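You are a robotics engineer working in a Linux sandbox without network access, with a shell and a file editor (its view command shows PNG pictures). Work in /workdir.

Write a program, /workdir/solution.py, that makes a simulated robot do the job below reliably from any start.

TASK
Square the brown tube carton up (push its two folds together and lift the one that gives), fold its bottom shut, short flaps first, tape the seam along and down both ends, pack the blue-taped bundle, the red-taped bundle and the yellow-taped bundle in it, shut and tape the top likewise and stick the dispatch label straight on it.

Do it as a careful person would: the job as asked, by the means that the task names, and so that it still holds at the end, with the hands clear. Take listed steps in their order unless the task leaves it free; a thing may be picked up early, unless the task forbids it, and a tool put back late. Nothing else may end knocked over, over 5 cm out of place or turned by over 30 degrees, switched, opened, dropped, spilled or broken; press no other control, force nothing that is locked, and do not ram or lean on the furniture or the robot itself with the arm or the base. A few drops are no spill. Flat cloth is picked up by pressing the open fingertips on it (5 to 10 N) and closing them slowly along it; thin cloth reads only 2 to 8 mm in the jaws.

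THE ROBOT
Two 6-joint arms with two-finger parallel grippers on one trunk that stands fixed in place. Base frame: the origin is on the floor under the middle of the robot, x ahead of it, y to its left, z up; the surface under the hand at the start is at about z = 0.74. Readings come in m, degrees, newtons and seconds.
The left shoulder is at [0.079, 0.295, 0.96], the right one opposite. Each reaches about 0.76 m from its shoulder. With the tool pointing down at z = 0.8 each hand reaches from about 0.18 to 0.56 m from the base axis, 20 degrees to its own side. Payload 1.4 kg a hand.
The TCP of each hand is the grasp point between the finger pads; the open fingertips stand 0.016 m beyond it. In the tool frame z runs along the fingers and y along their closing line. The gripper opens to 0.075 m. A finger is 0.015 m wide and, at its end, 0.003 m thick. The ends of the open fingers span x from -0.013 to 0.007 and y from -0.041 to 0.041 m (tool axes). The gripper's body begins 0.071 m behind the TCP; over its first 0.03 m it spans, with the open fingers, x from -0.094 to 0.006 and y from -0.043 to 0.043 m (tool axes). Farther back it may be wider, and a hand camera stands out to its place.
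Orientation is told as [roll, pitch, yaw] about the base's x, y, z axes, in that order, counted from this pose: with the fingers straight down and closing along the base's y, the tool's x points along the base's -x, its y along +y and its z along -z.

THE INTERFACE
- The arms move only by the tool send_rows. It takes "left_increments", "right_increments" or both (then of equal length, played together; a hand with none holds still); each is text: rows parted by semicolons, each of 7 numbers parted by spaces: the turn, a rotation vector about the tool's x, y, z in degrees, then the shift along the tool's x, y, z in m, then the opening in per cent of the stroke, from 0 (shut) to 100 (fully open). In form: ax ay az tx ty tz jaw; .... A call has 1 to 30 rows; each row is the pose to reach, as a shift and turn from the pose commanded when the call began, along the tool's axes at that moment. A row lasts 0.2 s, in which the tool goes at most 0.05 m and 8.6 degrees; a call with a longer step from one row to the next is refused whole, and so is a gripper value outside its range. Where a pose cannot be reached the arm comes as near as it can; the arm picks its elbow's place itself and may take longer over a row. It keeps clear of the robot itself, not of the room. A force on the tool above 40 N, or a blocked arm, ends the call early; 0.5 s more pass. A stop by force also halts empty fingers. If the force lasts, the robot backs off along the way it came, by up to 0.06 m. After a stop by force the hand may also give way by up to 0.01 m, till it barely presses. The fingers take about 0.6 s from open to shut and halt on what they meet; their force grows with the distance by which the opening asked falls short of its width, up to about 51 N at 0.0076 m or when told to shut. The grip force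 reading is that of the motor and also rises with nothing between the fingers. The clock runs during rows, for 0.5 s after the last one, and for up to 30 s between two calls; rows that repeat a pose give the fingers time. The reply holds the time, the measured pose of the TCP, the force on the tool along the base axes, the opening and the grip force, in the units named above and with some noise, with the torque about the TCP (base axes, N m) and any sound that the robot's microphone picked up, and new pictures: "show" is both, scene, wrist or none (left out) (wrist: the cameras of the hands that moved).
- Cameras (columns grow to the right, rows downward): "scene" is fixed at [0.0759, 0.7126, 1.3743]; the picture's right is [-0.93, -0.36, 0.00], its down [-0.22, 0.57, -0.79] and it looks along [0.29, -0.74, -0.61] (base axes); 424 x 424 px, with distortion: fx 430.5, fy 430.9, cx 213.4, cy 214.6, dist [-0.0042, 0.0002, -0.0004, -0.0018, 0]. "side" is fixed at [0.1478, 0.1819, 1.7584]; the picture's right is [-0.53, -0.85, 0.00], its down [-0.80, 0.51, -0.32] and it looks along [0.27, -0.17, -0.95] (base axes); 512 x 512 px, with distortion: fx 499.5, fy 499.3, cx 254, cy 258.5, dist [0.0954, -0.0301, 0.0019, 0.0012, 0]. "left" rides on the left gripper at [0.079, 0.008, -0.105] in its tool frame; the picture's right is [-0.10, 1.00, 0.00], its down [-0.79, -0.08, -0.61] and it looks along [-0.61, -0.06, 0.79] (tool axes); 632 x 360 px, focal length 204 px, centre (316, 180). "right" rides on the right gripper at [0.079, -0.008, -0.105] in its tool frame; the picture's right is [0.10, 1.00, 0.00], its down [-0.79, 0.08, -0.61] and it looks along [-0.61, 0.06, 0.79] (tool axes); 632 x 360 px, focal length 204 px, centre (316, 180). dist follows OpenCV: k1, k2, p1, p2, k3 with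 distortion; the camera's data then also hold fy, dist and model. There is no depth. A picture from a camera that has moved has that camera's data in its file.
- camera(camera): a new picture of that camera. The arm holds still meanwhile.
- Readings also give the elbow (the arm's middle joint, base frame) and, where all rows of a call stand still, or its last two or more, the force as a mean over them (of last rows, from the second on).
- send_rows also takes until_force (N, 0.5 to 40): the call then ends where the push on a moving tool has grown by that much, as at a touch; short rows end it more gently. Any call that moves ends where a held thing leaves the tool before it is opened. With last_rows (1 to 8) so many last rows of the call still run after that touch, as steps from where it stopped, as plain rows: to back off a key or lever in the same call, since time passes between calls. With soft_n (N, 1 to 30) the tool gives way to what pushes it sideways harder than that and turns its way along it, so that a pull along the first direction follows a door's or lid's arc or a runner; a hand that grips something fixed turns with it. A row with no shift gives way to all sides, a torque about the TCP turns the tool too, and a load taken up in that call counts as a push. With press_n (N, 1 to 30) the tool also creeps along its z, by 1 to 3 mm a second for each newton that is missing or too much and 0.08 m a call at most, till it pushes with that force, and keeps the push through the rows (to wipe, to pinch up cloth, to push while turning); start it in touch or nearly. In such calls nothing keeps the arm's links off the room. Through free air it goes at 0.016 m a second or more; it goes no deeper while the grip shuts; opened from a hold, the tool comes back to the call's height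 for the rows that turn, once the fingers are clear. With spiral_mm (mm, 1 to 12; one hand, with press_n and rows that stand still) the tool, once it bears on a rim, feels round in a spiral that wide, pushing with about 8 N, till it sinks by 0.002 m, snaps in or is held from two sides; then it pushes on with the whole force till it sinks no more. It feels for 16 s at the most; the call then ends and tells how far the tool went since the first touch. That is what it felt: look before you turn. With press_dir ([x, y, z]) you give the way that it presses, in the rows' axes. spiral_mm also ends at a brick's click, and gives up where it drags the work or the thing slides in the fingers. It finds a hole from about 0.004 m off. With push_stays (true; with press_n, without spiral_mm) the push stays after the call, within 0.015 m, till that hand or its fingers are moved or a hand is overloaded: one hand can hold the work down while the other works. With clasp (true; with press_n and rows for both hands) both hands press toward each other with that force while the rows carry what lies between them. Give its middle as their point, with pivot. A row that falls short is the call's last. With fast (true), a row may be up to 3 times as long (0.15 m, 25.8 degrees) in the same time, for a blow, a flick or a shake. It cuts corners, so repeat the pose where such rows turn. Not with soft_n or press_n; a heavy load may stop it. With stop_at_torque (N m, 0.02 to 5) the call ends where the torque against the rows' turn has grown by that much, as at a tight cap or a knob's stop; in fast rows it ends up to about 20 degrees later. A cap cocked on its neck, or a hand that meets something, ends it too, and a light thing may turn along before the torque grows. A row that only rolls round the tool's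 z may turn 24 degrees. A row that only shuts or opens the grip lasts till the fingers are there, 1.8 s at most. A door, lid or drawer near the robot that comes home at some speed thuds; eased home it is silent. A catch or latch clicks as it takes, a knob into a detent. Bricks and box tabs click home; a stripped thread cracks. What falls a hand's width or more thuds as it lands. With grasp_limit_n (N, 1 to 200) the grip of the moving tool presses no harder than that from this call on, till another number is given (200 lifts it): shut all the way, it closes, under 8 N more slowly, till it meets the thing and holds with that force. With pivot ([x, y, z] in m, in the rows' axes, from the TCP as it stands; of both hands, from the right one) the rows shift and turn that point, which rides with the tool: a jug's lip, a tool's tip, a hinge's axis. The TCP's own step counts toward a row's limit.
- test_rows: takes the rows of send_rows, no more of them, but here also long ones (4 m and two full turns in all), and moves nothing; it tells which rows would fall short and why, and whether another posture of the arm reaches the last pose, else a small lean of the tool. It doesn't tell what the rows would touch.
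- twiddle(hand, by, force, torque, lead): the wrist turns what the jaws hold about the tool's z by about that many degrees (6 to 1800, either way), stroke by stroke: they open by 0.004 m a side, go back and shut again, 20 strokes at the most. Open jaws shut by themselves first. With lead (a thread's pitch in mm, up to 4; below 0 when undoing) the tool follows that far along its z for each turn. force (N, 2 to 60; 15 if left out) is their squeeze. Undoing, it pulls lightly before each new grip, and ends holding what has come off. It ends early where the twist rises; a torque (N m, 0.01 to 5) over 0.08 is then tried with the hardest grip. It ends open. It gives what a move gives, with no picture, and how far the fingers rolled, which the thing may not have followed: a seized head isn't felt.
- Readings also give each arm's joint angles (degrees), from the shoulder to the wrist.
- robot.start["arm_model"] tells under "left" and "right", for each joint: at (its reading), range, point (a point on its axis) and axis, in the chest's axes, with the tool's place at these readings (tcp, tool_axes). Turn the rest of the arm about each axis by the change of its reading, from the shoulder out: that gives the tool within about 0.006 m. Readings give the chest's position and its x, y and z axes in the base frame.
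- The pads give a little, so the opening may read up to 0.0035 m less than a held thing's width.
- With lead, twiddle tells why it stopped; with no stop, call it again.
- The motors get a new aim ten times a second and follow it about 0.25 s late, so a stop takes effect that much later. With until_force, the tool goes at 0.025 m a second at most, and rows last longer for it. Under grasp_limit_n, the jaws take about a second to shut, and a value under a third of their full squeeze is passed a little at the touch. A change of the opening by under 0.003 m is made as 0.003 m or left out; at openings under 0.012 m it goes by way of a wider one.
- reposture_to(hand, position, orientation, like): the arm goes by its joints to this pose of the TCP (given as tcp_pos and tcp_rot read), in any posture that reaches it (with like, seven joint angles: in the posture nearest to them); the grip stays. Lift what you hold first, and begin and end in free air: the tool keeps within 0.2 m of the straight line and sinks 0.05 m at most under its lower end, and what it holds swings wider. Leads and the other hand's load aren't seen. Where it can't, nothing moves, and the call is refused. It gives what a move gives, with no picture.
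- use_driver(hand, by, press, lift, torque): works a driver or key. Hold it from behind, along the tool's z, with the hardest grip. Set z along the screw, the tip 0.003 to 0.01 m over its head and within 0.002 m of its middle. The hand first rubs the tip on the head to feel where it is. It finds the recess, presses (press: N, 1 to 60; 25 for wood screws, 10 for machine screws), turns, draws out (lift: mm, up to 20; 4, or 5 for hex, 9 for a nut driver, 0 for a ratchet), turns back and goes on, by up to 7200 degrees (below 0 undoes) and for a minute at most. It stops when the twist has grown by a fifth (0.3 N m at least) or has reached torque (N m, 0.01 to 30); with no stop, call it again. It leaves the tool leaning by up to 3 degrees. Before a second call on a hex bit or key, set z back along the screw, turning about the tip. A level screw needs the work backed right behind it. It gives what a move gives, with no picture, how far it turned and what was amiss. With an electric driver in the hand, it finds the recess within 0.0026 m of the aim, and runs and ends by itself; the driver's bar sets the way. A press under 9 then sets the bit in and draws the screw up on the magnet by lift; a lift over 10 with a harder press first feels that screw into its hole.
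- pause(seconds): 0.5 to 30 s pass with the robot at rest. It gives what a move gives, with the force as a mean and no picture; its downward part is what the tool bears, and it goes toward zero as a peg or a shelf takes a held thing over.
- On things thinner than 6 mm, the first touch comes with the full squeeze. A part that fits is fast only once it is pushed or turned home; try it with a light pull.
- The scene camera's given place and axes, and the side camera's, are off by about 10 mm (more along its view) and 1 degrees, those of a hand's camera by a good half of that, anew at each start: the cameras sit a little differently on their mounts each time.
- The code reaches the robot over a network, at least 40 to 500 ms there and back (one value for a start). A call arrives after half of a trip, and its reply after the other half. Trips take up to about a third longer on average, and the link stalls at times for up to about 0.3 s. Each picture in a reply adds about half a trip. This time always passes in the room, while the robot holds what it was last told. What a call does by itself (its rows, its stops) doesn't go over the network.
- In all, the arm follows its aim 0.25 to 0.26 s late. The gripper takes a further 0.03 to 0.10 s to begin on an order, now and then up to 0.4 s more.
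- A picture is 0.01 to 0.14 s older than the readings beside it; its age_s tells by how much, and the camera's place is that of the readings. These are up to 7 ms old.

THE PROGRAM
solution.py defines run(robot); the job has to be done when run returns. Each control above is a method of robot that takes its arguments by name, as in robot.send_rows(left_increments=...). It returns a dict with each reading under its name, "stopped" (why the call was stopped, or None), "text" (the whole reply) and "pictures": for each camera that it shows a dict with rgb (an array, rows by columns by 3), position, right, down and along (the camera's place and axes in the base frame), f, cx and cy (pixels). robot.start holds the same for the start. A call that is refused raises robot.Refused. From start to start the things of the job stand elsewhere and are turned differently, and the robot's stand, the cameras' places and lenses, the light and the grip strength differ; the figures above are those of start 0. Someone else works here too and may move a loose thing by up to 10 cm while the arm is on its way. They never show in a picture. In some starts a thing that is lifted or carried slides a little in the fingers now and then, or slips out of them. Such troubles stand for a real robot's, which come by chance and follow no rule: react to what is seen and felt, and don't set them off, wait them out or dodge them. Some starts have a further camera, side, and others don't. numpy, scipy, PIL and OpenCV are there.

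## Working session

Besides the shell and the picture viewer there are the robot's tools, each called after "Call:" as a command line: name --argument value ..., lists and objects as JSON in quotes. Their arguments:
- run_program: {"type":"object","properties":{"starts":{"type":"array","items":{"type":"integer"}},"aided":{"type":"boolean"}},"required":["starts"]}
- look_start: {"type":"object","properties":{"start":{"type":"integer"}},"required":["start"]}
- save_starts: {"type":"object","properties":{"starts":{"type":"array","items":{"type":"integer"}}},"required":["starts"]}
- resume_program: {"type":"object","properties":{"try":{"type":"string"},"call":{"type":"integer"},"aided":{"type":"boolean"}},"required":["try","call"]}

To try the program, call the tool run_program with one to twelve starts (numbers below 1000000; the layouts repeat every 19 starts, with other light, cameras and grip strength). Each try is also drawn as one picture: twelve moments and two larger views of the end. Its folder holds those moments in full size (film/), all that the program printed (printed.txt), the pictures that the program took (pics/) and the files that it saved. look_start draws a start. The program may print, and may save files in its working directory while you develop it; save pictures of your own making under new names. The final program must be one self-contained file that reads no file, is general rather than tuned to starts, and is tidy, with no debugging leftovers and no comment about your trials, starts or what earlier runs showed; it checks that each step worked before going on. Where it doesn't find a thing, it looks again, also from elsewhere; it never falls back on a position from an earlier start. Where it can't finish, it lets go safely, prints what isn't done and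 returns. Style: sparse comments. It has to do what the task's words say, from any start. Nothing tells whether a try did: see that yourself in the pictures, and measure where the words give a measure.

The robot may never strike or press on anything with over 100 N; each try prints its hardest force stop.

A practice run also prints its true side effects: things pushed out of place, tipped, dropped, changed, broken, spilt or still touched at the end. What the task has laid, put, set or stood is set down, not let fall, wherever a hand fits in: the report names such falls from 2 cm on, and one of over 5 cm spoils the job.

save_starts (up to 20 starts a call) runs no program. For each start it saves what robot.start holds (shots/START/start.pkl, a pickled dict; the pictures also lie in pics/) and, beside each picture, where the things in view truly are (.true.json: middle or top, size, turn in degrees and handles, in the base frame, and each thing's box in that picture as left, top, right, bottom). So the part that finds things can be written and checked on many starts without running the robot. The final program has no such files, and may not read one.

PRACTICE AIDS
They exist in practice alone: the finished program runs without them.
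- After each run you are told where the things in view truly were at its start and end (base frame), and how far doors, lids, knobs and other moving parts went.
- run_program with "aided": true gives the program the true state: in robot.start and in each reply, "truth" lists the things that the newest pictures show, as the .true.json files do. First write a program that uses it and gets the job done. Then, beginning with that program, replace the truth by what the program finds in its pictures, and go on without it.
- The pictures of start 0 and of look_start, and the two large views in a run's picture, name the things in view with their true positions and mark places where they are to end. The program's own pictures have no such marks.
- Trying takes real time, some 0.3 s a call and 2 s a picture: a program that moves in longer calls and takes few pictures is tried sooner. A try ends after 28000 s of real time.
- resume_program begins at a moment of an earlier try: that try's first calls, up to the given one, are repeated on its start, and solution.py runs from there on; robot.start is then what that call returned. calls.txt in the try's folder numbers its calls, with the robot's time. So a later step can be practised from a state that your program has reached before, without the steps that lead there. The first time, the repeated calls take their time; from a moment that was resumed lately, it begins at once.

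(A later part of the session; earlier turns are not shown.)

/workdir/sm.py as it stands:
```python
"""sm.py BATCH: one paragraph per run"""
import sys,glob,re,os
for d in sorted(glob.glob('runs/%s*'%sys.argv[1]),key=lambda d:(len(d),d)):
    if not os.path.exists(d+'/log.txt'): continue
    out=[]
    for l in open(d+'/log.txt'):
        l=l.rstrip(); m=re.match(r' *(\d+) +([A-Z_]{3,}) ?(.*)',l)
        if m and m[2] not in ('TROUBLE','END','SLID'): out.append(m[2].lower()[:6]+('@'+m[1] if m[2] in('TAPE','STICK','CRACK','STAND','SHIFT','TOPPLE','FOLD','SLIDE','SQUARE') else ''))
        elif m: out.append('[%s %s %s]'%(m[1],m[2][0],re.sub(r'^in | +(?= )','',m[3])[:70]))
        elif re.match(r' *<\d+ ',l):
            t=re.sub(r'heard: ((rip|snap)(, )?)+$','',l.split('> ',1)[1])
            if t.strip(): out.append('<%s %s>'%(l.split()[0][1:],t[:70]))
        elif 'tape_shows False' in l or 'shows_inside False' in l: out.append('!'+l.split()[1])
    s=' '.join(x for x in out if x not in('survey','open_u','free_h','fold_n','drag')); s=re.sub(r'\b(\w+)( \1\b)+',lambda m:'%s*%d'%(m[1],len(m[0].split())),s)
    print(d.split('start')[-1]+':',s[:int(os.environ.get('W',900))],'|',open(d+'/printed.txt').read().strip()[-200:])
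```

```bash
cd /workdir && W=600 python3 sm.py 146 | cut -c1-640; python3 th.py 146 | cut -c1-200
```

```text
91: park*3 slide@105 slide@120 crack@133 square@157 stand@176 crease <196 the left wrist leant on something, up to 6 N> <197 the left wrist leant on something, up to 5 N> crease trap roll_i haul flatte tape@291 turn_g lay_ta <334 stopped in row 2 (left hand): the arm was blocked (hand on something o> [334 T move: a move was cut short (stopped in row 2 (left hand): the arm] <378 stopped in row 8 (left hand): the arm was blocked; the commanded pose > [378 T move: a move was cut short (stopped in row 8 (left hand): the arm] [408 T locate: the carton cannot be made out] [428 T locate: the carton canno | TROUBLE close the carton cannot b
92: park*3 slide@105 crack@120 square@146 stand@165 crease <186 the left wrist leant on something, up to 7 N> <187 the left wrist leant on something, up to 5 N> spread crease trap roll_i haul flatte tape@296 turn_g lay_ta topple@392 stand@414 put_in*3 crease*2 trap roll_i haul flatte tape@601 lay_ta stick@683 take_l lay_la wipe finish turn_g [748 E t=1464 cpu=180 MB=259] | 
93: park*3 slide@103 crack@119 square@144 stand@164 crease <184 the left wrist leant on something, up to 7 N> <185 the left wrist leant on something, up to 6 N> spread crease trap roll_i haul flatte tape@284 turn_g lay_ta slide@379 topple@393 stand@415 put_in*3 spread crease*2 [534 T crease: a short flap has caught on a long one] spread crease trap roll_i haul flatte tape@650 lay_ta <662 stopped in row 5 (right hand): the held thing left the tool; the comma> [662 S tape gun [ 59. -18. 4.] w22.0 -> [ 0. -27. 79.] w0.0] [662 T move: a move was cut short (stopped in row 5 (right hand): the hel] tape@ | 
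94: park*3 slide@110 crack@126 square@152 stand@171 crease <191 the left wrist leant on something, up to 4 N> crease trap roll_i haul flatte tape@288 turn_g lay_ta slide@387 topple@401 stand@417 put_in*3 crease [507 T crease: a short flap has caught on a long one] spread*2 crease*2 haul trap roll_i haul flatte tape@675 lay_ta stick@751 take_l lay_la wipe finish turn_g [817 E t=1597 cpu=202 MB=276] | 
95: park*3 slide@103 crack@118 slide@144 slide@158 crack@171 slide@199 slide@213 crack@226 slide@252 slide@266 crack@279 slide@308 slide@322 crack@335 slide@371 slide@385 slide@398 crack@411 slide@438 slide@452 crack@465 slide@490 slide@504 crack@517 [533 T crack: the fingertip has missed the flap's rim] slide@542 crack@556 slide@583 slide@597 slide@610 crack@623 slide@651 slide@665 crack@678 [694 T crack: the fingertip has missed the flap's rim] slide@703 crack@717 slide@743 slide@757 crack@770 slide@795 slide@809 slide@822 crack@835 [850 T crack: the fingertip has missed the flap's rim] crack@85 | TROUBLE square_up the fingertip h
96: park*3 slide@101 crack@116 square@140 stand@161 crease <181 the left wrist leant on something, up to 6 N> crease trap roll_i haul flatte tape@266 turn_g lay_ta slide@362 topple@376 stand@392 put_in <427 the left forearm leant on something, up to 4 N> put_in*2 spread crease*2 trap roll_i <548 right hand out of reach, approached as far as the arm can: row 4 (row > [548 T move: a move was cut short (out of reach)] haul*3 flatte tape@648 lay_ta stick@724 slide@724 take_l lay_la wipe finish turn_g [803 E t=1446 cpu=237 MB=234] | 
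97: park*3 slide@102 crack@117 square@141 stand@160 crease [178 T crease: the carton is not where it was] crease <193 stopped in row 23 (left hand): the arm was blocked (hand on something > [193 T move: a move was cut short (stopped in row 23 (left hand): the arm] crease <209 stopped in row 22 (left hand): the arm was blocked (hand on something > [209 T move: a move was cut short (stopped in row 22 (left hand): the arm] haul crease <255 stopped in row 21 (left hand): the arm was blocked (hand on something > [255 T move: a move was cut short (stopped in row 21 (left hand): the arm] crease [272 T cr | 
98: park*3 slide@85 slide@100 crack@113 square@138 stand@158 crease*2 haul trap roll_i haul [256 T haul: the carton is not where it was] haul*2 [299 T haul: the carton is not where it was] haul flatte haul tape@370 turn_g lay_ta slide@469 topple@483 stand@499 put_in*3 crease [593 T crease: a short flap has caught on a long one] spread*2 crease*2 haul trap roll_i haul flatte tape@754 lay_ta stick@830 take_l <840 stopped in row 1 (left hand): the force on the tool passed its limit a> [840 T take_label: a move was cut short (stopped in row 1 (left hand): the fo] take_l slide@861 take_l <886 stopped i | TROUBLE stick a move was cut shor
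99: <32 right hand out of reach, approached as far as the arm can: row 11 (row> [32 T move: a move was cut short (out of reach)] park*3 slide@106 crack@121 square@147 <148 stopped in row 9 (left hand): the arm was blocked; the commanded pose > [148 T move: a move was cut short (stopped in row 9 (left hand): the arm] square@157 stand@176 crease*2 trap roll_i haul flatte tape@281 turn_g [308 T check_grip: the tape gun has slid in the fingers] tape@325 lay_ta slide@403 topple@417 stand@433 put_in*3 crease*2 trap roll_i haul flatte tape@617 lay_ta [693 T lay_tape: the tape does not run along the seam  | 
100: park*3 slide@103 crack@118 square@144 stand@163 crease*2 trap roll_i haul flatte tape@269 turn_g lay_ta [365 T lay_tape: the tape does not run along the seam and down both ends] tape@374 lay_ta <385 stopped in row 9 (right hand): the held thing left the tool; the comma> [385 S tape gun [ 64. -20. -6.] w21.8 -> [-39. -55. 130.] w0.0] [385 T move: a move was cut short (stopped in row 9 (right hand): the hel] tape@398 lay_ta topple@473 stand@489 put_in*3 crease*2 trap roll_i haul flatte tape@676 lay_ta stick@752 take_l lay_la wipe finish turn_g [818 E t=1473 cpu=198 MB=274] | 
101: park*3 slide@107 crack@122 square@148 stand@168 spread*2 crease*2 trap roll_i haul flatte tape@304 lay_ta slide@387 topple@402 stand@418 put_in*3 crease*2 trap roll_i haul flatte tape@603 lay_ta stick@680 take_l lay_la wipe finish [729 E t=1373 cpu=180 MB=274] | 
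102: park*3 slide@103 crack@118 square@143 stand@162 crease <183 the left wrist leant on something, up to 6 N> <184 the left wrist leant on something, up to 4 N> spread crease trap roll_i haul flatte tape@283 turn_g lay_ta [378 T lay_tape: the tape does not run along the seam and down both ends] tape@387 lay_ta topple@461 stand@477 put_in*3 spread crease*2 trap roll_i haul flatte tape@678 lay_ta stick@755 slide@755 take_l lay_la wipe finish turn_g [834 E t=1421 cpu=205 MB=255] | 
100@296 BU(0.468 -0.051 154.8) H16/15 y5 r >8 y4 H13/12 r y-4 r r y2 H-0/10 rr rr y7 r r H16/16 y9 r y13 r r y8 s False
100@409 BU(0.461 -0.050 153.9) H15/14 y10 >25 r r y9 H12/13 r y3 r r y5 H-1/8 rr r y14 rr r H15/16 y14 r y17 r r y13 s True
100@687 up(0.458 -0.076 147.6) H16/16 r y7 r r y7 H14/14 r y3 r r y8 H-1/9 rr r y6 rr r H15/15 y8 r y8 r r y6 srsr s True
101@318 BU(0.431 -0.084 150.9) H18/19 y0 r r y1 H14/13 r y-1 r r y2 H-1/9 rr rr y5 r r H16/15 y3 r y6 r r y2 s True
101@614 up(0.443 -0.121 135.1) H15/17 r y-3 r r y-2 H14/14 r y-1 r r y0 H-1/9 rr rr y-3 rr r H14/14 y-3 r y2 r rsr y-2 s True
102@310 BU(0.457 -0.057 154.1) H15/13 y5 r >9 y2 H13/12 r y-5 r rr y0 H-1/8 rr rr y1 r r H15/16 y-4 r y1 r y-5 s False
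102@397 BU(0.450 -0.057 153.5) H14/12 y3 >11 r >5 r y5 H13/12 r y-1 r r y2 H-1/2 rr rr y8 r r H16/16 y2 r y7 r r y4 s True
102@689 up(0.468 -0.072 146.5) H13/13 r y-1 r r y2 H13/12 r y0 rr r y-1 H-1/7 rr rr y-5 rr H14/15 y-9 r y0 rsr y-7 s True
91@318 BU(0.460 -0.078 151.7) H11/12 y5 r y5 r H13/13 y9 >10 y10 >20 s >128 >162 H6/13 >12 y32 >11 >13 >30 >11 H20/21 y40 >3 y50 y40 >4 >3 >10 >24 T >10 T T T T T T T
92@323 BU(0.452 -0.070 151.8) H15/15 y1 r >15 r y-1 r H13/12 r y-6 r r y0 H-1/11 rr rr y12 r r H16/17 y11 y16 r r y11 s True
92@612 up(0.454 -0.061 144.3) H16/16 r y3 r r y6 H14/13 r y2 r r y6 H-0/5 rr r y7 rr r H14/16 y9 r y13 r rsr y9 s True
93@311 BU(0.451 -0.082 152.6) H15/14 r y0 r >10 r y2 H13/12 r y-3 r r y-1 r H-1/8 rr rr y2 r r H15/16 y1 r y6 r r y1 s True
93@686 up(0.451 -0.061 147.4) H16/16 r y0 r r y2 H14/14 r y0 r r y2 H0/6 rr rr y2 r r H14/15 y-1 r y3 r r y1 sr s True
94@318 BU(0.404 -0.122 145.3) H18/19 y3 r r y4 H14/14 r y0 rr r y3 r H0/10 r rr y9 rr H16/15 y7 r y15 r r y9 s True
94@686 up(0.399 -0.164 130.4) H16/16 r y5 r r y6 H13/13 r y7 r r y5 H-0/10 rr r y4 rr r H14/15 y2 r y8 r rsr y6 srs True
96@293 BU(0.412 0.029 158.4) H15/15 r y-1 r >9 r y-6 H12/13 r y-12 r r y-7 H-0/6 rr rr y-2 rr H17/17 y-3 r y3 r y-1 s True
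96@659 up(0.385 -0.189 126.0) H15/15 r y2 r r y5 H13/13 r y6 r r y7 H-0/9 rr rr y3 r H13/14 y3 r y13 r r y9 sr s True
97@498 BU(0.448 -0.088 152.2) H16/15 y2 rr >12 r y0 H12/13 r y-5 r r y0 H1/10 rr rr y1 r r H15/16 y0 r y-1 r r y-2 s True
97@915 up(0.464 -0.104 145.8) H15/14 r y1 r r y3 H14/14 r y1 r r y3 r H-0/12 r rr y2 r r H14/16 y-2 r y1 r r y-1 srsr s True
98@401 BU(0.486 0.069 161.6) H18/18 y6 r r y7 H14/14 r y1 r r y4 H-0/6 rr rr y3 r r H14/17 y5 r y6 r r y1 s True
98@765 up(0.483 0.061 159.0) H16/15 r y7 r r y10 H14/13 r y7 r r y7 H-1/7 rr rr y4 rr r H14/15 y6 r y6 r rsr y4 s True
99@335 BU(0.443 -0.075 149.2) H16/15 y-1 rr >8 r y-1 H14/12 r y-8 r r y-2 H-2/10 rr r y5 rr r H15/17 y-3 r y1 r r y-2 s True
99@629 up(0.447 -0.101 139.6) H15/16 r y11 y13 H14/13 srr y13 sr y11 r H-0/5 r rr y4 r r H14/15 y1 r y5 r r y-1 sr s False
99@712 up(0.449 -0.092 140.6) H13/12 r y3 r r y6 H12/12 r y4 r r y4 H-0/11 rr rr y5 rr r H14/16 y1 r y1 r r y-1 srsr s True
```

```bash
cd /workdir && ./rg 146_start91 316 380 200 | head -60
```

```text
 316 R[387 -555 746.7] f[0.5 0.1 -1.4] r1 w21.8 
 317 R[387 -554 772.9] f[-0.7 -0.3 1.3] r6 w21.8 gun(450 -492 793 37)
 318 grip tape gun [0.4 0.3 -3.4 -0.5 -0.9 0.3] share 0.83 n 185 est [0.428 -0.504 0.798] true(0.450 -0.492 0.794 37.0) tilt 0
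 318 LAY_TAPE t=658
 318 plan taping 31 [lean=-0.367 astride_at=0.0603 astride_swing=-2.11 astride_lean=50.2 aside_at=-0.000866 aside_off=0.0224 aside_swing=30 aside_lean=47.6] 1.0s
 321 L[272 403 987.3] f[0.3 0. -1.6] r2 w74.6 gun(636 -148 1074 -29)
 326 inspect True C(0.460 -0.078 151.7) c90 f[89 50 87 47] share [0.82] n 411 true(0.435 -0.141 0.871 -26.0)
 327 grip tape gun [1. 0.7 1. 0.2 0.5 0.3] share 0.50 n 113 est [0.627 -0.172 1.074] true(0.636 -0.148 1.074 -29.0) tilt 90
 328 L[408 -50 983.8] f[-0.5 0.4 0.8] r3 w74.6 
 329 L[400 -44 951.6] f[1.4 -0.8 -5.8] r6 w74.7 bb59 fb61
 330 L[399 -42 936.6] f[-0.2 0.2 -7.] r6 w56.8 bb76 fb78 lb89 rb89
 331 L[398 -39 925.6] f[0.1 -0.1 -9.2] r10 w43.8 bb88 fb89
 332 L[402 -46 923.0] f[-1.3 1. -8.8] r9 w33.8 bb90
 333 L[405 -49 922.6] f[-0.1 0.3 -10.5] r12 w25.7 
 <334 stopped in row 2 (left hand): the arm was blocked (hand on something outside)
 334 L[423 -64 947.3] f[0. 0. 0.] r1 w25.9 gun(625 -148 1041 -52) bb75 fb70
 334 TROUBLE in move: a move was cut short (stopped in row 2 (left hand): the arm 
 337 L[418 -64 938.7] f[1.7 -0.2 -10.9] r12 w25.7 gun(620 -152 1013 -84) car(432 -134 871 -28) bb56 fb73 ft-0
 338 true [-151 1 -54] h74 n[0 0] | est [-153 4 -55] h74 | f[0.4 -0.2 -0.1] l[45 26 17] [-1.6 -0.6 -11.] r[-2.7 -2. -2.2] 
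 339 true [-137 4 -55] h75 n[1 0] | est [-139 6 -55] h75 | f[1.1 -1.2 -1.5] l[45 26 17] [-1.6 -0.6 -11.] r[-7.3 -3.3 -3.4] 
 340 true [-135 5 -55] h75 n[1 0] | est [-133 5 -58] h76 | f[4.8 -2. -2.6] l[45 26 16] [-2. -0.4 -11.2] r[-7.5 -0.2 0.] 
 <341 heard: rip
 341 true [-135 6 -36] h76 n[1 0] | est [-131 7 -37] h76 | f[5.6 -0.6 0.1] l[45 26 16] [-2.2 -0.4 -11.3] r[-5.7 0.6 -5.1] 
 342 true [-137 5 -19] h75 n[1 0] | est [-132 7 -20] h76 | f[5.5 -0.6 -0.] l[45 26 16] [-2.2 -0.4 -11.3] r[-6.2 -0.6 -7.3] 
 <343 heard: rip
 343 true [-137 5 -9] h74 n[1 0] | est [-140 8 -10] h75 | f[1.4 -1.9 -0.9] l[45 26 16] [-2.2 -0.4 -11.3] r[-3. 0.7 -3.8] 
 344 L[416 -64 936.3] f[1.1 -0.8 -12.7] r13 w25.9 
 345 true [-136 -1 11] h74 n[0 0] | est [-137 2 10] h74 | f[0.5 0.3 -0.4] l[46 26 14] [-1. 0.2 -12.5] r[1.3 1.4 -4.7] 
 346 true [-129 2 22] h74 n[1 0] | est [-131 5 21] h74 | f[0.6 0.2 -0.] l[46 26 14] [-1. 0.2 -12.5] r[-4. -1.6 -3.3] 
 347 true [-127 1 30] h71 n[1 -1] | est [-128 3 30] h71 | f[0.5 -0.8 -1.5] l[46 26 14] [-1. 0.2 -12.5] r[-2. -1.8 -2.8] 
 348 true [-128 1 24] h69 n[2 -1] | est [-128 3 22] h70 | f[1.4 -0.4 -1.4] l[46 26 14] [-1. 0.2 -12.5] r[-7.5 -2.7 -1.7] 
 349 true [-133 9 6] h70 n[4 1] | est [-127 10 2] h72 | f[2.5 -1.8 -6.1] l[46 26 14] [-1. 0.2 -12.5] r[-1.1 0.9 -0.3] 
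 350 true [-132 11 6] h66 n[8 1] | est [-123 16 3] h67 | f[5.3 -1.7 -4.9] l[46 25 14] [-2. 0.2 -13.1] r[-9.3 -1.7 -2.3] car(427 -135 871 -29) fb75
 351 true [-130 10 5] h61 n[6 2] | est [-105 32 1] h64 | f[6.7 -4.9 -6.5] l[42 22 6] [-4.9 0.3 -14.3] r[-11.6 -0.3 -1.6] car(408 -129 871 -36) bb62 fb85 lw91
 <352 heard: snap
 352 L[400 -46 962.7] f[-1.6 1. 1.8] r2 w25.7 gun(478 -70 1028 -61) car(311 -45 871 -33) bb51 fb52 lb87 rb87
 353 L[467 -18 985.3] f[6.4 -1.3 -6.1] r13 w4.8 gun(492 -82 1035 -55) car(431 64 871 -88) fb26 ft-5
 356 inspect False C(0.460 -0.078 151.7) c90 f[90 90 90 90] share [0.07] n 30 true(0.431 0.064 0.871 -88.0)
 357 true [-159 43 -38] h75 n[-47 8] | est [-15 24 -38] h76 | f[4.1 -0.3 -5.3] l[-82 48 64] [-1.9 -6.5 -6.5] r[-1.9 -2.8 0.1] 
 358 true [-176 27 -23] h63 n[-43 7] | est [-19 33 -24] h61 | f[6.4 -1.8 -9.8] l[-83 50 64] [-3.6 -9.2 -8.4] r[-5. -8.5 -0.7] car(419 67 871 -89) fb28 ft-1
 359 true [-146 32 15] h54 n[-43 2] | est [6 12 12] h45 | f[4.9 -1.5 -10.9] l[-82 56 64] [-4.5 -11.8 -9.1] r[-4.3 -11.5 -2.3] car(408 68 871 -89) fb31
 360 true [-147 38 30] h41 n[-42 0] | est [29 22 23] h35 | f[5.3 -2.6 -12.1] l[-82 60 60] [-4.5 -14.5 -8.9] r[-8.9 -13.3 1.8] car(395 70 868 -90) fb37
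 361 L[397 -33 965.0] f[11.6 -15.6 -21.2] r26 w4.4 gun(358 -17 1054 -48) car(367 58 865 -88) bb44 fb55 ft10 rt2
 362 L[374 -16 961.3] f[-0.5 -3.1 -20.4] r21 w3.2 gun(342 -3 1054 -49) car(358 65 855 -88) fb52 lw89
 363 true [-137 40 10] h37 n[-41 4] | est [57 22 4] h32 | f[5. -3.9 -10.1] l[-81 73 30] [-3.1 -0.3 -20.1] r[-10.8 -0.1 2.1] car(355 66 853 -88) fb50
 364 true [-121 59 31] h45 n[-47 -1] | est [80 20 29] h32 | f[1.8 3.8 -1.1] l[-81 76 30] [-3. -0.7 -19.7] r[2.4 -5. -1.7] 
 365 true [-131 67 40] h35 n[-45 1] | est [84 33 38] h26 | f[4. 6.1 -1.] l[-81 76 30] [-2.9 -0.9 -19.5] r[-5.6 -7.3 0.] 
 366 true [-130 68 38] h30 n[-44 0] | est [85 32 38] h22 | f[5.4 6.5 -2.4] l[-81 76 30] [-3. -0.9 -19.5] r[-6.9 -8.3 -0.4] 
 367 true [-126 64 36] h29 n[-43 -2] | est [84 26 34] h22 | f[5.7 3.4 -4.8] l[-81 76 30] [-3. -0.9 -19.4] r[-7.1 -6.2 1.2] 
 368 true [-118 54 28] h30 n[-44 -1] | est [78 15 27] h22 | f[4.6 0.5 -5.1] l[-81 75 30] [-3. -0.8 -19.3] r[-9.9 -1.8 -1.9] 
 369 true [-119 50 30] h26 n[-42 -1] | est [69 11 29] h20 | f[2.8 -6. -6.] l[-81 73 30] [-2.8 -0.4 -19.2] r[-6.2 2. 0.3] 
 370 true [-117 47 31] h25 n[-42 -2] | est [67 6 29] h20 | f[3.2 -5.3 -6.5] l[-81 73 30] [-2.8 -0.4 -19.2] r[-5.7 2.2 2.] 
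 371 true [-114 40 33] h22 n[-41 -7] | est [64 -5 25] h19 | f[3.2 -8.3 -10.2] l[-82 72 30] [-2.7 -0.3 -19.1] r[-5.7 1.1 5.4] 
 372 true [-102 33 24] h44 n[-43 -7] | est [61 -22 17] h33 | f[3.4 -7.2 -9.8] l[-82 71 30] [-2.7 -0.2 -19.2] r[-4.6 4. 0.9] 
 373 true [-98 32 19] h56 n[-44 -8] | est [61 -28 13] h41 | f[3.4 -6. -8.8] l[-82 72 30] [-2.8 -0.2 -19.3] r[-2.7 1.2 0.] 
 374 true [-94 32 17] h62 n[-46 -7] | est [63 -30 10] h45 | f[1.8 -0.4 -5.4] l[-82 71 30] [-3. -0.1 -20.] r[-2.2 5.8 -1.5] 
 375 true [-90 29 14] h68 n[-47 -8] | est [62 -36 8] h50 | f[0.1 2.9 -3.3] l[-82 68 30] [-3.3 0.7 -21.7] r[-0.8 7.5 -0.6] car(359 66 855 -89) fb51
 376 true [-93 34 18] h59 n[-44 -9] | est [67 -33 13] h43 | f[3.6 4.4 -5.3] l[-82 74 31] [-3. -0.2 -20.7] r[-7.3 -6.2 4.5] car(356 65 853 -88) fb50
 377 true [-90 56 6] h69 n[-50 -6] | est [105 -24 2] h48 | f[2.7 5.1 -4.6] l[-81 87 22] [-2.8 -3.4 -17.7] r[-2. -7.8 -3.8] car(359 75 843 -98) bb50 ft8
 <378 stopped in row 8 (left hand): the arm was blocked
```

```bash
cd /workdir && ./rg 146_start95 100 200 200 | head -70; cat src/70_opening.py | sed -n 60,215p
```

```text
 100 L[520 387 806.5] f[0.1 0.1 1.5] r3 w60.2 
 103 check blue bundle True (0.522 0.389 -9.9) true(0.504 0.394 0.758 -99.0)
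 103 == square_up
 103 OPEN_UP t=153
 103 plan squaring -10 [left_tilt=0.021 left_camera=-1 right_tilt=9.98 right_camera=0.911 lean=25.6] 0.5s
 103 plan cracking -49 [end=-0.46 pin_at=0.00606 pin_turn=-0.00397 pin_tilt=7.65 camera=0.589 swing=4.51 lean=43.7] 0.9s
 103 plan grasping 18 [facing=0.725 lean=16.1 along=0.0308 bend=22.3 slant=1.02] 0.1s
 103 spot (0.326 0.125 -92.7) 6 13.5s
 103 SLIDE (0.326 0.125 -92.7) t=153
 103 plan sliding 43 [left_along=0.00664 left_yaw=-50.8 left_lean=14.9 right_along=-0.00325 right_yaw=54.6 right_lean=16.2] 0.6s
 104 L[521 389 812.8] f[-0.2 -0.1 1.2] r8 w0.0 
 106 R[274 -400 986.6] f[0. 0.1 0.5] r0 w0.0 
 111 inspect True L(0.350 -0.058 -102.1) c2 f[0 0 0 0] share [0.96] n 657 true(0.345 -0.054 0.742 -101.0)
 112 L[370 27 745.3] f[0.6 -0.4 -5.2] r4 w0.0 R[324 -161 755.2] f[1.4 1. -10.9] r10 w0.0 
 113 L[329 217 745.6] f[0. 0.5 -3.3] r3 w0.0 R[322 25 758.3] f[0.2 3.1 -8.7] r9 w0.0 car(318 133 742 -89)
 114 L[337 211 802.8] f[-0.4 -0.1 1.5] r2 w0.0 R[318 18 803.9] f[-0.3 -0.2 1.8] r2 w0.0 
 118 inspect True L(0.328 0.129 -90.6) c3 f[0 0 0 1] share [0.92] n 670 true(0.318 0.133 0.742 -89.0)
 118 OPEN_UP t=188
 118 plan squaring 2 [left_tilt=8.1 left_camera=-0.124 right_tilt=0.022 right_camera=0.703 lean=30] 0.6s
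 118 plan cracking 3 [end=0.705 pin_at=0.00417 pin_turn=36 pin_tilt=8.39 camera=-0.827 swing=-42 lean=49.9] 0.9s
 118 plan grasping 14 [facing=0.671 lean=50.9 along=-0.00744 bend=21.9 slant=-0.0171] 0.2s
 118 spot (0.330 0.126 -92.9) 6 14.0s
 118 CRACK t=188
 118 plan cracking 3 [end=0.705 pin_at=0.00417 pin_turn=36 pin_tilt=8.39 camera=-0.827 swing=-42 lean=49.9] 0.9s
 120 R[319 20 806.0] f[-0.3 -0.2 1.3] r2 w30.0 
 125 inspect True L(0.327 0.129 -90.1) c2 f[1 1 1 1] share [0.97] n 436 true(0.318 0.133 0.742 -89.0)
 126 L[474 132 733.4] f[-0.1 -0.2 -2.7] r6 w0.0 R[430 -163 750.7] f[5.9 3.2 -8.9] r13 w29.6 
 127 L[473 130 737.0] f[0.2 -0.1 1.4] r1 w0.0 R[437 -158 754.3] f[-0.4 -0.6 0.3] r1 w30.0 
 128 L[475 130 740.1] f[0.2 -0.2 0.] r8 w0.0 
 129 L[468 130 738.8] f[0. -0.4 -0.6] r3 w0.0 
 130 L[463 130 739.3] f[-0. -0.2 -0.1] r10 w0.0 
 131 L[459 130 739.8] f[-0.3 -0.4 -0.8] r10 w0.0 car(314 132 742 -88)
 132 L[458 131 735.9] f[-0.3 -0. -2.7] r5 w0.0 
 133 L[458 131 735.3] f[-0.6 -0.3 -11.5] r13 w0.0 
 134 R[434 -147 752.2] f[0.3 -0. -0.2] r2 w30.0 
 135 R[434 -144 751.5] f[4.4 3.4 -4.7] r6 w29.8 
 136 R[434 -142 751.7] f[3.1 3.2 -3.6] r7 w30.0 
 137 R[433 -141 751.8] f[2.9 3.1 -3.6] r2 w30.0 
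 138 R[423 -122 806.0] f[-0.9 4.7 2.4] r6 w30.4 car(311 142 742 -90) lt3 lw20 rt2
 139 L[476 132 800.6] f[0.4 -0.2 1.6] r2 w0.0 car(309 169 754 -90) lw10
 140 R[435 -160 801.4] f[-1.3 -0.9 1.4] r2 w30.0 car(310 174 742 -88) lt0 lw2
 144 inspect True L(0.321 0.170 -89.3) c2 f[1 0 1 1] share [0.98] n 471 true(0.310 0.174 0.742 -88.0)
 144 OPEN_UP t=242
 144 plan squaring -46 [left_tilt=5.82 left_camera=-0.996 right_tilt=-0.0787 right_camera=0.55 lean=30] 0.6s
 144 spot (0.343 0.109 -93.8) 12 9.1s
 144 SLIDE (0.343 0.109 -93.8) t=242
 144 plan sliding 46 [left_along=-0.00288 left_yaw=-75 left_lean=16.4 right_along=0.00613 right_yaw=49.5 right_lean=17.1] 0.6s
 146 R[436 -161 802.9] f[-0.4 -0.4 0.1] r2 w0.0 
 151 inspect True L(0.319 0.169 -89.2) c4 f[2 1 4 0] share [0.87] n 560 true(0.310 0.174 0.742 -88.0)
 152 L[309 255 746.0] f[0.8 -0.3 -6.3] r5 w0.0 R[326 64 758.8] f[1.2 1.5 -9.7] r9 w0.0 
 153 L[346 195 745.5] f[0.4 -1.6 -1.9] r7 w0.0 R[348 8 758.2] f[0.5 -1.7 -6.2] r8 w0.0 car(341 120 742 -93)
 154 L[346 194 807.3] f[-0.7 0.1 2.9] r3 w0.0 R[341 4 809.9] f[-0.1 -0. 1.4] r3 w0.0 
 158 inspect True L(0.348 0.114 -93.7) c3 f[2 2 5 -3] share [0.9] n 606 true(0.341 0.120 0.742 -93.0)
 158 OPEN_UP t=271
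 158 plan squaring 12 [left_tilt=12.4 left_camera=-1 right_tilt=-0.0204 right_camera=0.784 lean=30] 0.6s
 158 plan cracking -7 [end=0.287 pin_at=0.00929 pin_turn=36 pin_tilt=7 camera=-0.412 swing=-41.9 lean=44.2] 1.0s
 158 plan grasping 16 [facing=0.16 lean=44.8 along=-0.0124 bend=22.2 slant=-0.314] 0.2s
 158 spot (0.328 0.119 -92.4) 2 14.2s
 158 SLIDE (0.328 0.119 -92.4) t=271
 158 plan sliding 43 [left_along=0.00564 left_yaw=-44 left_lean=15.6 right_along=-0.0018 right_yaw=63.6 right_lean=16.6] 0.6s
 164 inspect True L(0.349 0.117 -93.8) c3 f[2 2 6 -5] share [0.88] n 655 true(0.341 0.120 0.742 -93.0)
 165 L[354 204 744.6] f[0.6 -0.2 -4.5] r6 w0.0 R[340 11 757.5] f[1. 1.5 -9.6] r11 w0.0 
 166 L[330 207 745.5] f[-1.8 -0.2 -2.3] r4 w0.0 R[327 17 758.7] f[-2.5 1. -6.2] r8 w0.0 car(324 124 742 -89)
 167 L[337 203 807.1] f[-0.4 0.2 2.] r2 w0.0 R[322 13 808.1] f[-0.4 -0. 1.6] r3 w0.0 
 171 inspect True L(0.332 0.120 -90.5) c3 f[2 2 5 -4] share [0.93] n 670 true(0.324 0.124 0.742 -90.0)
 171 OPEN_UP t=300
 171 plan squaring 10 [left_tilt=8.78 left_camera=-0.713 right_tilt=0.0738 right_camera=0.733 lean=30] 0.5s
 171 plan cracking 1 [end=0.342 pin_at=0.00354 pin_turn=36 pin_tilt=8.25 camera=-1 swing=-42 lean=54] 0.9s
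 171 plan grasping 14 [facing=0.343 lean=49.5 along=-0.00413 bend=21.4 slant=0.0208] 0.1s
 171 spot (0.328 0.111 -92.5) 3 12.4s
    """A place on the rising wall of the lying carton."""
    return at @ (HINGE + vec(radius * cos(angle) + out * sin(angle), along, radius * sin(angle) - out * cos(angle)))


def pinch(flap, along, radius, facing, lean):
    return with_point(TIP, flap @ vec(0, along, radius), flap.R @ aim(90 * facing, lean))


class Opening(Clearing):
    cracked, pin_height, right_error, packed = False, 0.0055, 0.0, ()

    @plan(left_along=(-0.04, 0, 0.04, 1), left_yaw=(-150, -45, 60, 1), left_lean=(0, 15, 45),
          right_along=(-0.04, 0, 0.04, 1), right_yaw=(-60, 45, 150, 1), right_lean=(0, 15, 45))
    def sliding(self, carton, goal, c):
        lying = isinstance(carton, Lying)
        places = ((-0.085, 0.008), (0.105, 0.011)) if lying else ((0.09, carton.height + 0.002), (-0.09, carton.height + 0.002))
        turns = aim(c.left_yaw - carton.at.yaw, c.left_lean), aim(c.right_yaw - carton.at.yaw, c.right_lean)
        tips = {hand: carton.at.blend(goal, column(0, 0.25, 0.5, 0.75, 1)) @ with_point(TIP, vec(x, along, z), R)
                for hand, (x, z), along, R in zip(HANDS, places, (c.left_along, c.right_along), turns)}
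        on_way, clear = carton.at.blend(goal, column(0.25, 0.5, 0.75, 1)), 0.04 + lying * WIDTH * sin(carton.corner)
        ease = least(self.ease(*[self.stance(hand, tips[hand].moved(z=column(clear, 0, 0, 0, 0))) for hand in HANDS]),
                     15 * lying + self.room(FLAT.boxes(on_way)[0] if lying else carton.but(at=on_way).bulk()),
                     15 + self.support(Box(goal, (-0.12, -0.07, 0), (0.12, 0.07, 0))))
        return SimpleNamespace(ease=ease, tips=tips, clear=clear, ready={hand: (tips[hand].listed()[0].moved(z=clear), 0) for hand in HANDS})

    def slide(self, goal):
        """Both hands press on the flat or shut carton and draw it along."""
        m, before = self.prepare(self.sliding, goal), self.carton
        down, pull = (9.0, 4.0) if self.packed else (4.0, 2.2 if isinstance(before, Lying) else 1.4)
        ends = {hand: m.tips[hand].listed() for hand in HANDS}
        self.move(0.05, **{hand: [ends[hand][0].moved(z=0.005), pushing(hand, ends[hand][0], -down * UP)] for hand in HANDS})
        self.move(0.05, 15, **{hand: pushing(hand, m.tips[hand], pull * unit(ends[hand][-1].p - ends[hand][0].p) - down * UP) for hand in HANDS})
        self.move(0.06, **{hand: [ends[hand][-1], ends[hand][-1].moved(z=m.clear + 0.01)] for hand in HANDS})
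        self.place(before.but(at=goal))
        self.review(HANDS, before, *self.guesses())
        self.cracked &= self.carton.corner > 6

    @plan(end=EITHER, pin_at=(-0.07, 0.005, 0.01), pin_turn=(-36, 0, 36, 3), pin_tilt=(7, 9, 10), camera=EITHER, swing=(-42, 0, 42, 7), lean=(36, 44, 54))
    def cracking(self, carton, c):
        at, end, camera = carton.at, sign(c.end), sign(c.camera)
        R = at.R @ rx(-end * c.pin_tilt) @ aim(90 * end + c.pin_turn)
        pin = with_point(vec(0.007, 0, 0.016), at @ vec(c.pin_at, end * FLAP_EDGE, 0), R)
        out = toward(at, y=end)
        finger = TIP - vec(0, camera * 0.2 * STROKE, 0)
        R = at.R @ aim(180 + c.swing, c.lean, 90 * camera)
        angles = column(1, 3, 6, 10, 15, 20, 25, 30)
        lift = with_point(finger, on_wall(at, angles, 0.148, along=end * 0.103) - 0.002 * UP, R)
        inward = np.minimum(angles, 4)
        force = toward(at, -inward * cos(angles) - 2 * sin(angles), 0, 2 * cos(angles) - inward * sin(angles))
        beside = with_point(finger, on_wall(at, column(10, 5, 0, 0, 15, 30), column(0.18, 0.18, 0.18, 0.14, 0.14, 0.14), along=end * 0.103), R)
        risen = carton.but(corner=30)
        left = self.stance("left", Pose(pin.p + out * column(0.015, 0.015, 0.015, -0.012, -0.012, -0.012)[..., None], pin.R))
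        ease = least(self.ease(left, self.stance("right", beside, 40)), self.ease(left, touch=risen.boxes()) + 8,
                     self.room(Box(at, (-0.124, -0.131, 0), (0.284, 0.131, 0.1))), 15 + self.support(Box(at, (-0.12, -0.07, 0), (0.12, 0.07, 0))))
        start = with_point(finger, at @ vec(0.295, end * 0.103, 0.001), R)
        return SimpleNamespace(ease=ease, pin=pin, out=out, lift=lift, force=force, finger=finger, start=start,
                               ready={"left": (Pose(pin.p + 0.012 * out + 0.035 * UP, pin.R), 0), "right": (start.moved(z=0.03), 40)})

    def crack(self):
        """The left fingertip pins the rim of the lower flap, which stands out a little, while the right lifts the fold."""
        m = self.prepare(self.cracking)
        outside = Pose(m.pin.p + 0.01 * m.out, m.pin.R)
        higher = self.feel_table(left=outside, right=m.start)
        level, near = outside.moved(z=higher["left"] + self.pin_height), vec(0.004, 0.004, 0.0012)
        self.exact(near, left=level, right=m.start.moved(z=higher["right"] + 0.0035))
        for inward in (0.007, 0.013, 0.019):
            self.exact(near, left=Pose(level.p - inward * m.out, level.R))
        pinned = Pose(self.tool("left").p - 0.003 * UP, m.pin.R)
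        pushed = m.out * min(0.0, (pinned.p - m.pin.p) @ m.out + 0.004)
        self.move(0.04, left=pushing("left", pinned.moved(z=-0.002), -3 * UP - 0.3 * m.out))
        rim = self.tool("left").p[2] - outside.p[2] - higher["left"]
        self.pin_height += -0.0015 if rim > 0.005 else 0.0008
        if rim > 0.005:
            self.move(0.05, left=[pinned, m.ready["left"][0]])
            raise Trouble("the fingertip has missed the flap's rim")
        self.move(0.05, left=pushing("left", pinned, -11 * UP - 0.5 * m.out))
        for inward in (0.012, 0.024):
            self.exact(near, right=m.start.moved(*pushed + toward(self.carton.at, -inward, 0, higher["right"] + 0.0025)))
        self.move(0.03, right=pushing("right", m.lift.moved(*pushed + higher["right"] * UP), m.force, m.finger))
        self.move(0.05, left=[pinned, Pose(pinned.p + 0.015 * m.out + 0.012 * UP, pinned.R), m.ready["left"][0].moved(z=0.03)])
        at = self.carton.at.moved(*pushed)
        away = toward(at, 1)
        top = self.tool("right")
        self.move(0.05, right=[Pose(top.p + 0.03 * away - 0.035 * UP, top.R), m.start.moved(z=0.012), m.start.moved(z=0.05)])
        self.place(self.carton.but(at=at, corner=6))
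        self.cracked, self.right_error = True, higher["right"]
        self.review(HANDS)

    @plan(left_tilt=(-25, 0, 25), left_camera=EITHER, right_tilt=(-25, 0, 25), right_camera=EITHER, lean=(25, 30, 35))
    def squaring(self, carton, c):
        at, camera = carton.at, sign(c.right_camera)

        def left(angle, out=0.0):
            R = at.R @ rx(c.left_tilt) @ aim(0, np.interp(angle, (50, 100), (31, 58)), 90 * sign(c.left_camera))
            return with_point(TIP, at @ (FOLD - vec(out, 0, 0)), R)

        R, finger = at.R @ rx(c.right_tilt) @ aim(180, c.lean, 90 * camera), TIP - vec(0, camera * FORK * STROKE / 200, 0)

        def right(angle, out=0.0):
            deep = np.interp(angle, (60, 110), (0.013, 0.022))
            slope = np.maximum(angle, 90 - c.lean)
            fold = on_wall(at, angle, WIDTH, CARD / 2) + (0.002 + self.right_error) * UP
            return with_point(finger, fold + toward(at, out - deep * cos(slope), 0, -deep * sin(slope)), R)

        angles, outs = column(5, 30, 60, 90, 115), column(0.02, 0, 0, 0, 0)
        backing = self.stance("left", left(angles, outs))
        ease = least(self.ease(backing, self.stance("right", right(angles, outs), FORK)), backing.gap(TRUNK[0]) - 15,
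                     self.ease(self.stance("left", left(115).along(z=-0.08))), self.ease(self.stance("right", right(135), FORK)),
                     self.room(Box(at, (-0.124, -0.131, 0), (0.28, 0.131, 0.1))), self.room(Box(at, (-0.24, -0.131, 0.05), (0.2, 0.131, 0.167))))
        angle = np.maximum(carton.corner, 5)
        return SimpleNamespace(ease=ease, left=left, right=right, finger=finger,
                               ready={"left": (left(angle, 0.018).moved(z=0.03), 0), "right": (right(angle, 0.025).moved(z=0.03), FORK)})

    def square(self):
        """The hands push the two folds together while the right one, forked over its fold, rises; bent well past square, the tube stays so."""
        m = self.prepare(self.squaring)
        at, first = self.carton.at, max(self.carton.corner, 5)
        self.exact(0.002, left=m.left(first, 0.006).moved(z=0.006), right=m.right(first, 0.018))
        self.move(0.05, left=pushing("left", m.left(first, 0.006), -6 * UP))
        at = at.along(-0.006)
        m = self.squaring(self.carton.but(at=at), m.c)
        angles = column(first, first, *np.arange(first, 90, 5), 90, 95, 100, 105, 110, 115, 118)
        push = np.interp(angles, (15, 30, 45, 60, 80, 90, 118), (12, 9.5, 7.5, 5, 3, 2.5, 1))
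        push[:2] *= column(0.25, 0.65)
        right = m.right(angles)
        line = unit(at @ FOLD - right @ m.finger) * push[..., None] + UP * np.interp(angles, (80, 100, 118), (0.5, 0, -3))[..., None]
        backing = -line * vec(0.8, 0.8, 0) - UP * np.interp(angles, (30, 80), (6, 2))[..., None]
        lefts, rights = pushing("left", m.left(angles), backing).listed(), pushing("right", right, line, m.finger).listed()
        half, self.cracked = max(3, int((angles < 48).sum())), False
        try:
            self.move(0.04, left=lefts[:half], right=rights[:half])
            between = (self.tool("right") @ m.finger - self.tool("left") @ TIP) - (right.listed()[half - 1] @ m.finger - at @ FOLD)
            if between @ toward(at, 1) > 0.025:
                raise Trouble("the tube has stayed flat")
            self.move(0.04, left=lefts[half:], right=rights[half:])
        except Trouble:
            self.settle(*HANDS)
            reached = angles[norm(right.p - self.tool("right").p).argmin()]
            self.move(0.05, right=[m.right(np.linspace(reached, first, 6), 0.008), m.right(first, 0.04), m.right(first, 0.04).moved(z=0.03)])
            raise
        self.move(0.04, right=pushing("right", m.right(118), -4 * UP))
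        self.move(0.1, left=m.left(115).along(z=-0.08))
        self.place(self.carton.but(at=at, corner=122))
        self.rest("left")
        angles, down = column(122, 126, 130, 135, 135, 135, 125, 115, 105, 95), column(4, 4, 4, 4, 5, 5, 2.5, 2, 1.5, 0)
        self.move(0.05, right=[pushing("right", m.right(angles), toward(at, 0, 0, -down)), m.right(95, 0.03).moved(z=0.05)])
        self.place(self.carton.but(corner=88))
        self.review(HANDS, *self.guesses())

    def open_up(self):
        x, y, yaw = *self.carton.at.p[:2], self.carton.at.yaw
        begun = self.carton.corner > 15 or self.cracked

        def uses(carton):
            return [(self.squaring, carton)] + ([] if begun else [(self.cracking, carton), (self.grasping, carton.but(corner=88), "right")])
```

```bash
cd /workdir && cat src/30_motion.py; sed -n '333,338p' runs/146_start91/calls.txt | cut -c1-700; grep -n "^ *33[3-7] \|<33" runs/146_start91/log.txt | cut -c1-400
```

```text
# ---------------------------------------------------------------- motion

class Arms:
    """Moves the arms in true coordinates: the joints' offsets are taken off orders and put on readings."""

    def __init__(self, robot):
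        self.robot, self.reply = robot, robot.start
        self.offset = {hand: np.zeros(6) for hand in HANDS}
        self.told = {hand: self.reading(hand) for hand in HANDS}
        self.jaw = {hand: min(100.0, 100 * self.width(hand) / STROKE) for hand in HANDS}
        self.held = {hand: NOTHING for hand in HANDS}
        self.load = {hand: (0.0, TIP) for hand in HANDS}
        self.adrift, self.sounds, self.beyond = set(HANDS), [], MOST_BEYOND
        self.boxes = {"trunk": GUARDED}

    def reading(self, hand):
        R = Rotation.from_euler("xyz", self.reply[hand + "_tcp_rot"], degrees=True).as_matrix()
        return Pose(self.reply[hand + "_tcp_pos"], R @ DOWN)

    def width(self, hand):
        return self.reply[hand + "_width"]

    def true_joints(self, hand, pose):
        q = solve(hand, pose)[0] + self.offset[hand]
        return q + sag(hand, q)

    def hold(self, hand, grip=Pose(), balls=NOTHING, weight=0.0):
        """Notes what the hand carries: the tool's pose and some balls, both in the thing's axes."""
        self.held[hand] = np.column_stack([grip.inv() @ balls[:, :3], balls[:, 3]])
        self.load[hand] = (weight, grip.inv() @ vec(0, 0, 0.025))

    def give(self, hand, q):
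        weight, middle = self.load[hand]
        return act(levers(hand, q, middle), weight * UP) / STIFFNESS

    def orders(self, hand, path):
        """What to command for a path; each joint is aimed a little beyond its goal, to make up for its friction."""
        before, lag = self.true_joints(hand, self.reading(hand)), 0.0
        for q in [solve(hand, pose)[0] for part in path for pose in part.listed()]:
            before, lag = q, np.clip(lag + 6 * (q - before), -1, 1)
            yield tool_at(hand, np.clip(q + lag * FRICTION_LAG + self.give(hand, q) - sag(hand, q) - self.offset[hand], LOW + 0.5, HIGH - 0.5))

    def tool(self, hand):
        return tool_at(hand, self.true_joints(hand, self.reading(hand)))

    def aimed_joints(self, hand):
        q = self.true_joints(hand, self.told[hand])
        return q - self.give(hand, q)

    def aimed(self, hand):
        return tool_at(hand, self.aimed_joints(hand))

    def felt(self, hand, point=TIP):
        """The force with which that point of the tool pushes, from how far the joints give."""
        q = self.true_joints(hand, self.reading(hand))
        give = (self.aimed_joints(hand) - q) / LAG_SPREAD
        return np.linalg.lstsq(levers(hand, q, point) / (STIFFNESS * LAG_SPREAD)[:, None], give, rcond=None)[0]

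    def stance(self, hand, pose=None, jaw=0.0, held=NOTHING):
        if pose is None:
            return Stance(hand, self.true_joints(hand, self.reading(hand)), self.jaw[hand], self.held[hand])
        q, reach = solve(hand, pose)
        return Stance(hand, q, jaw, held, reach)

    def obstacles(self, *without):
        return [box for name, group in self.boxes.items() if name not in without for box in group]

    def ease(self, *stances, beside=None, touch=(), avoid=(), without=()):
        """The least gap in mm, where a degree to a joint's limit counts as three; the fingers may touch some boxes."""
        boxes = self.obstacles("carton", *without)
        scores = [stances[0].apart(other) for other in (*stances[1:], beside) if other]
        for s in stances:
            q = s.q - self.offset[s.hand]
            scores += [5 + 3 * np.minimum(q - LOW, HIGH - q).min(-1), 4 + 1500 * s.reach]
            scores += [s.gap(box) for box in (*boxes, *avoid)] + [s.gap(box, FINGERS) for box in (TABLE_TOP, *touch)]
        return least(*scores)

    def send(self, rows, again=2, **options):
        count = len(next(iter(rows.values())))
        for first in range(0, count, 30):
            parts, texts = {hand: todo[first:first + 30] for hand, todo in rows.items()}, {}
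            for hand, part in parts.items():
                steps = self.told[hand].inv() @ stacked([pose for pose, _ in part])
                texts[hand + "_increments"] = ";".join("%.3f %.3f %.3f %.5f %.5f %.5f %.1f" % (*turn, *shift, jaw)
                                                       for turn, shift, (_, jaw) in zip(rotvec(steps.R), steps.p, part))
            self.reply = self.robot.send_rows(**texts, **options)
            self.sounds += re.findall(r"\w+", "".join(re.findall("heard:(.*)", self.reply["text"])))
            for hand, part in parts.items():
                self.told[hand], self.jaw[hand] = part[-1]
            if self.reply["stopped"] or "out of reach" in self.reply["text"]:
                self.told.update({hand: self.reading(hand) for hand in rows})
                self.adrift.update(HANDS)
                if "robot's body" in self.reply["text"] and self.boxes["trunk"][0].half[0] < GUARDED[0].half[0] + 0.01:
                    self.boxes["trunk"] = [Box(box.pose, -box.half - 0.004, box.half + 0.004) for box in self.boxes["trunk"]]
                stop = re.search(r"row (\d+) \((\w+) hand\): the (force|held thing)", self.reply["stopped"] or "")
                if again and stop and (stop[2] not in rows if stop[3] == "force" else self.jaw[stop[2]] > 20):
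                    return self.carry_on({hand: todo[first + int(stop[1]) - 1:] for hand, todo in rows.items()}, again - 1, **options)
                raise Trouble("a move was cut short (%s)" % (self.reply["stopped"] or "out of reach"))

    def carry_on(self, rows, again, **options):
        """A jolt on a hand that holds something down, or card that slips from open fingers, relaxes both arms; they take their orders up again."""
        orders = {hand: [rows[hand][0][0] if hand in rows else self.told[hand]] for hand in HANDS}
        self.told = {hand: self.reading(hand) for hand in HANDS}
        self.send(self.rows(orders, 0.06, 20), again)
        self.send(rows, again, **options)

    def rows(self, orders, speed, turn, jaw=None):
        paths, rows = {hand: [self.told[hand], *path] for hand, path in orders.items()}, {hand: [] for hand in orders}
        for k in range(1, max(map(len, paths.values()))):
            legs = {hand: (path[min(k, len(path)) - 1], path[min(k, len(path) - 1)]) for hand, path in paths.items()}
            far, turned = np.max([a.gap(b) for a, b in legs.values()], 0)
            count = max(1, math.ceil(5 * max(far / speed, turned / turn)))
            for hand, (a, b) in legs.items():
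                opening = (jaw or {}).get(hand, self.jaw[hand])
                rows[hand] += [(pose, opening) for pose in a.blend(b, np.arange(1, count + 1) / count).listed()]
        return rows

    def move(self, speed=0.1, turn=30.0, jaw=None, **paths):
        """The hands pass their poses in step."""
        self.send(self.rows({hand: self.orders(hand, path if isinstance(path, list) else [path]) for hand, path in paths.items()}, speed, turn, jaw))

    def grip(self, hand, jaw, force=200):
        if jaw != self.jaw[hand]:
            self.send({hand: [(self.told[hand], jaw)]}, grasp_limit_n=force)

    def exact(self, tolerance=0.0012, speed=0.05, **poses):
        """Brings the tools closely to their poses in free air."""
        for _ in range(3):
            if poses:
                self.move(speed, **poses)
            poses = {hand: pose for hand, pose in poses.items() if (np.abs(self.tool(hand).p - pose.p) > tolerance).any()}

    def feel_table(self, **poses):
        """Presses fingertips lightly on the table. Gives for each hand how much higher than reckoned it meets it."""
        self.move(0.05, **{hand: [pose.moved(z=0.008), pushing(hand, pose, -3 * UP)] for hand, pose in poses.items()})
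        errors = {hand: (self.tool(hand) @ TIP - pose @ TIP)[2] for hand, pose in poses.items()}
        return {hand: error if -0.007 < error < 0.014 else 0.0 for hand, error in errors.items()}

    def bear_down(self, hand, most, beside=None, slant=0.0):
        """Presses where the fingers stand, as hard as the soft arm can without counting as blocked or as about to meet the robot.

        The robot judges both by the commanded poses; beside is the other hand's path meanwhile."""
        def commanded(hand, path):
            return stacked(list(self.orders(hand, [path])))

        pushes = pushing(hand, self.tool(hand), np.arange(3, most + 0.1, 0.5)[:, None] * (slant - UP))
        orders = commanded(hand, pushes)
        arm = self.stance(hand, Pose(orders.p[:, None], orders.R[:, None]), self.jaw[hand])
        gaps = [arm.gap(box) for box in self.boxes["trunk"]] + ([arm.apart(self.stance(OTHER[hand], commanded(OTHER[hand], beside), 30))] if beside else [])
        allowed = (np.transpose(self.reading(hand).gap(orders)) < self.beyond).all(1) & (np.hstack(gaps).min(1) > 2)
        try:
            self.move(0.08, **{hand: pushes.listed()[max(0, np.cumprod(allowed).sum() - 1)]})
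        except Trouble:
            self.beyond = 0.92 * self.beyond
            raise

    def settle(self, *hands):
        """After a stop the commanded pose is known only roughly; an absolute order settles it."""
        for hand in hands:
            self.told[hand] = self.reading(hand)
            try:
                self.reply = self.robot.reposture_to(hand=hand, position=list(self.reply[hand + "_tcp_pos"]),
                                                     orientation=list(self.reply[hand + "_tcp_rot"]),
                                                     like=list(self.reply[hand + "_joint angles"]))
                self.adrift.discard(hand)
            except self.robot.Refused:
                pass

    def go(self, hand, goal, speed=0.24, without=()):
        """Travels to a pose round whatever is in the way."""
        if hand in self.adrift:
            self.settle(hand)
        other = self.stance(OTHER[hand])
        boxes = [TABLE_TOP, *self.obstacles(*without)]

        def clearance(q):
            s, read = Stance(hand, q, self.jaw[hand], self.held[hand]), q - self.offset[hand]
            return np.min([6 * np.minimum(read - LOW, HIGH - read).min(-1), s.apart(other)] + [s.gap(box) for box in boxes], 0)

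        for gap in (25, 12, 4):
            way = route(clearance, self.stance(hand).q, solve(hand, goal)[0], gap)
            if way:
                break
        else:
            raise Trouble("no way for the %s hand" % hand)
        poses, speed = [], min(speed, 0.15) if self.load[hand][0] else speed
        for a, b in zip(way, way[1:]):
            fine = np.linspace(a, b, 21)
            far, turned = 20 * np.max(tool_at(hand, fine[:-1]).gap(tool_at(hand, fine[1:])), 1)
            count = max(1, math.ceil(max(far / 0.19, turned / 33) / speed))
            poses += [tool_at(hand, np.linspace(a, b, count + 1)[1:]), tool_at(hand, b)]
        self.move(0.245, 42, **{hand: poses[:-1]})
333 690.5 s send_rows
334 692.4 s send_rows
335 693.5 s reposture_to
336 694.6 s reposture_to
337 696.8 s send_rows
338 699.0 s send_rows
283: 333     L[405 -49 922.6] f[ -0.1   0.3 -10.5] r12 w25.7 
284:   <334 send_rows> stopped in row 2 (left hand): the arm was blocked (hand on something outside); the commanded pose is now the measured one
285: 334     L[423 -64 947.3] f[0. 0. 0.] r1 w25.9 gun(625 -148 1041 -52) bb75 fb70
286: 334  TROUBLE in move: a move was cut short (stopped in row 2 (left hand): the arm 
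287: 337     L[418 -64 938.7] f[  1.7  -0.2 -10.9] r12 w25.7 gun(620 -152 1013 -84) car(432 -134 871 -28) bb56 fb73 ft-0
```

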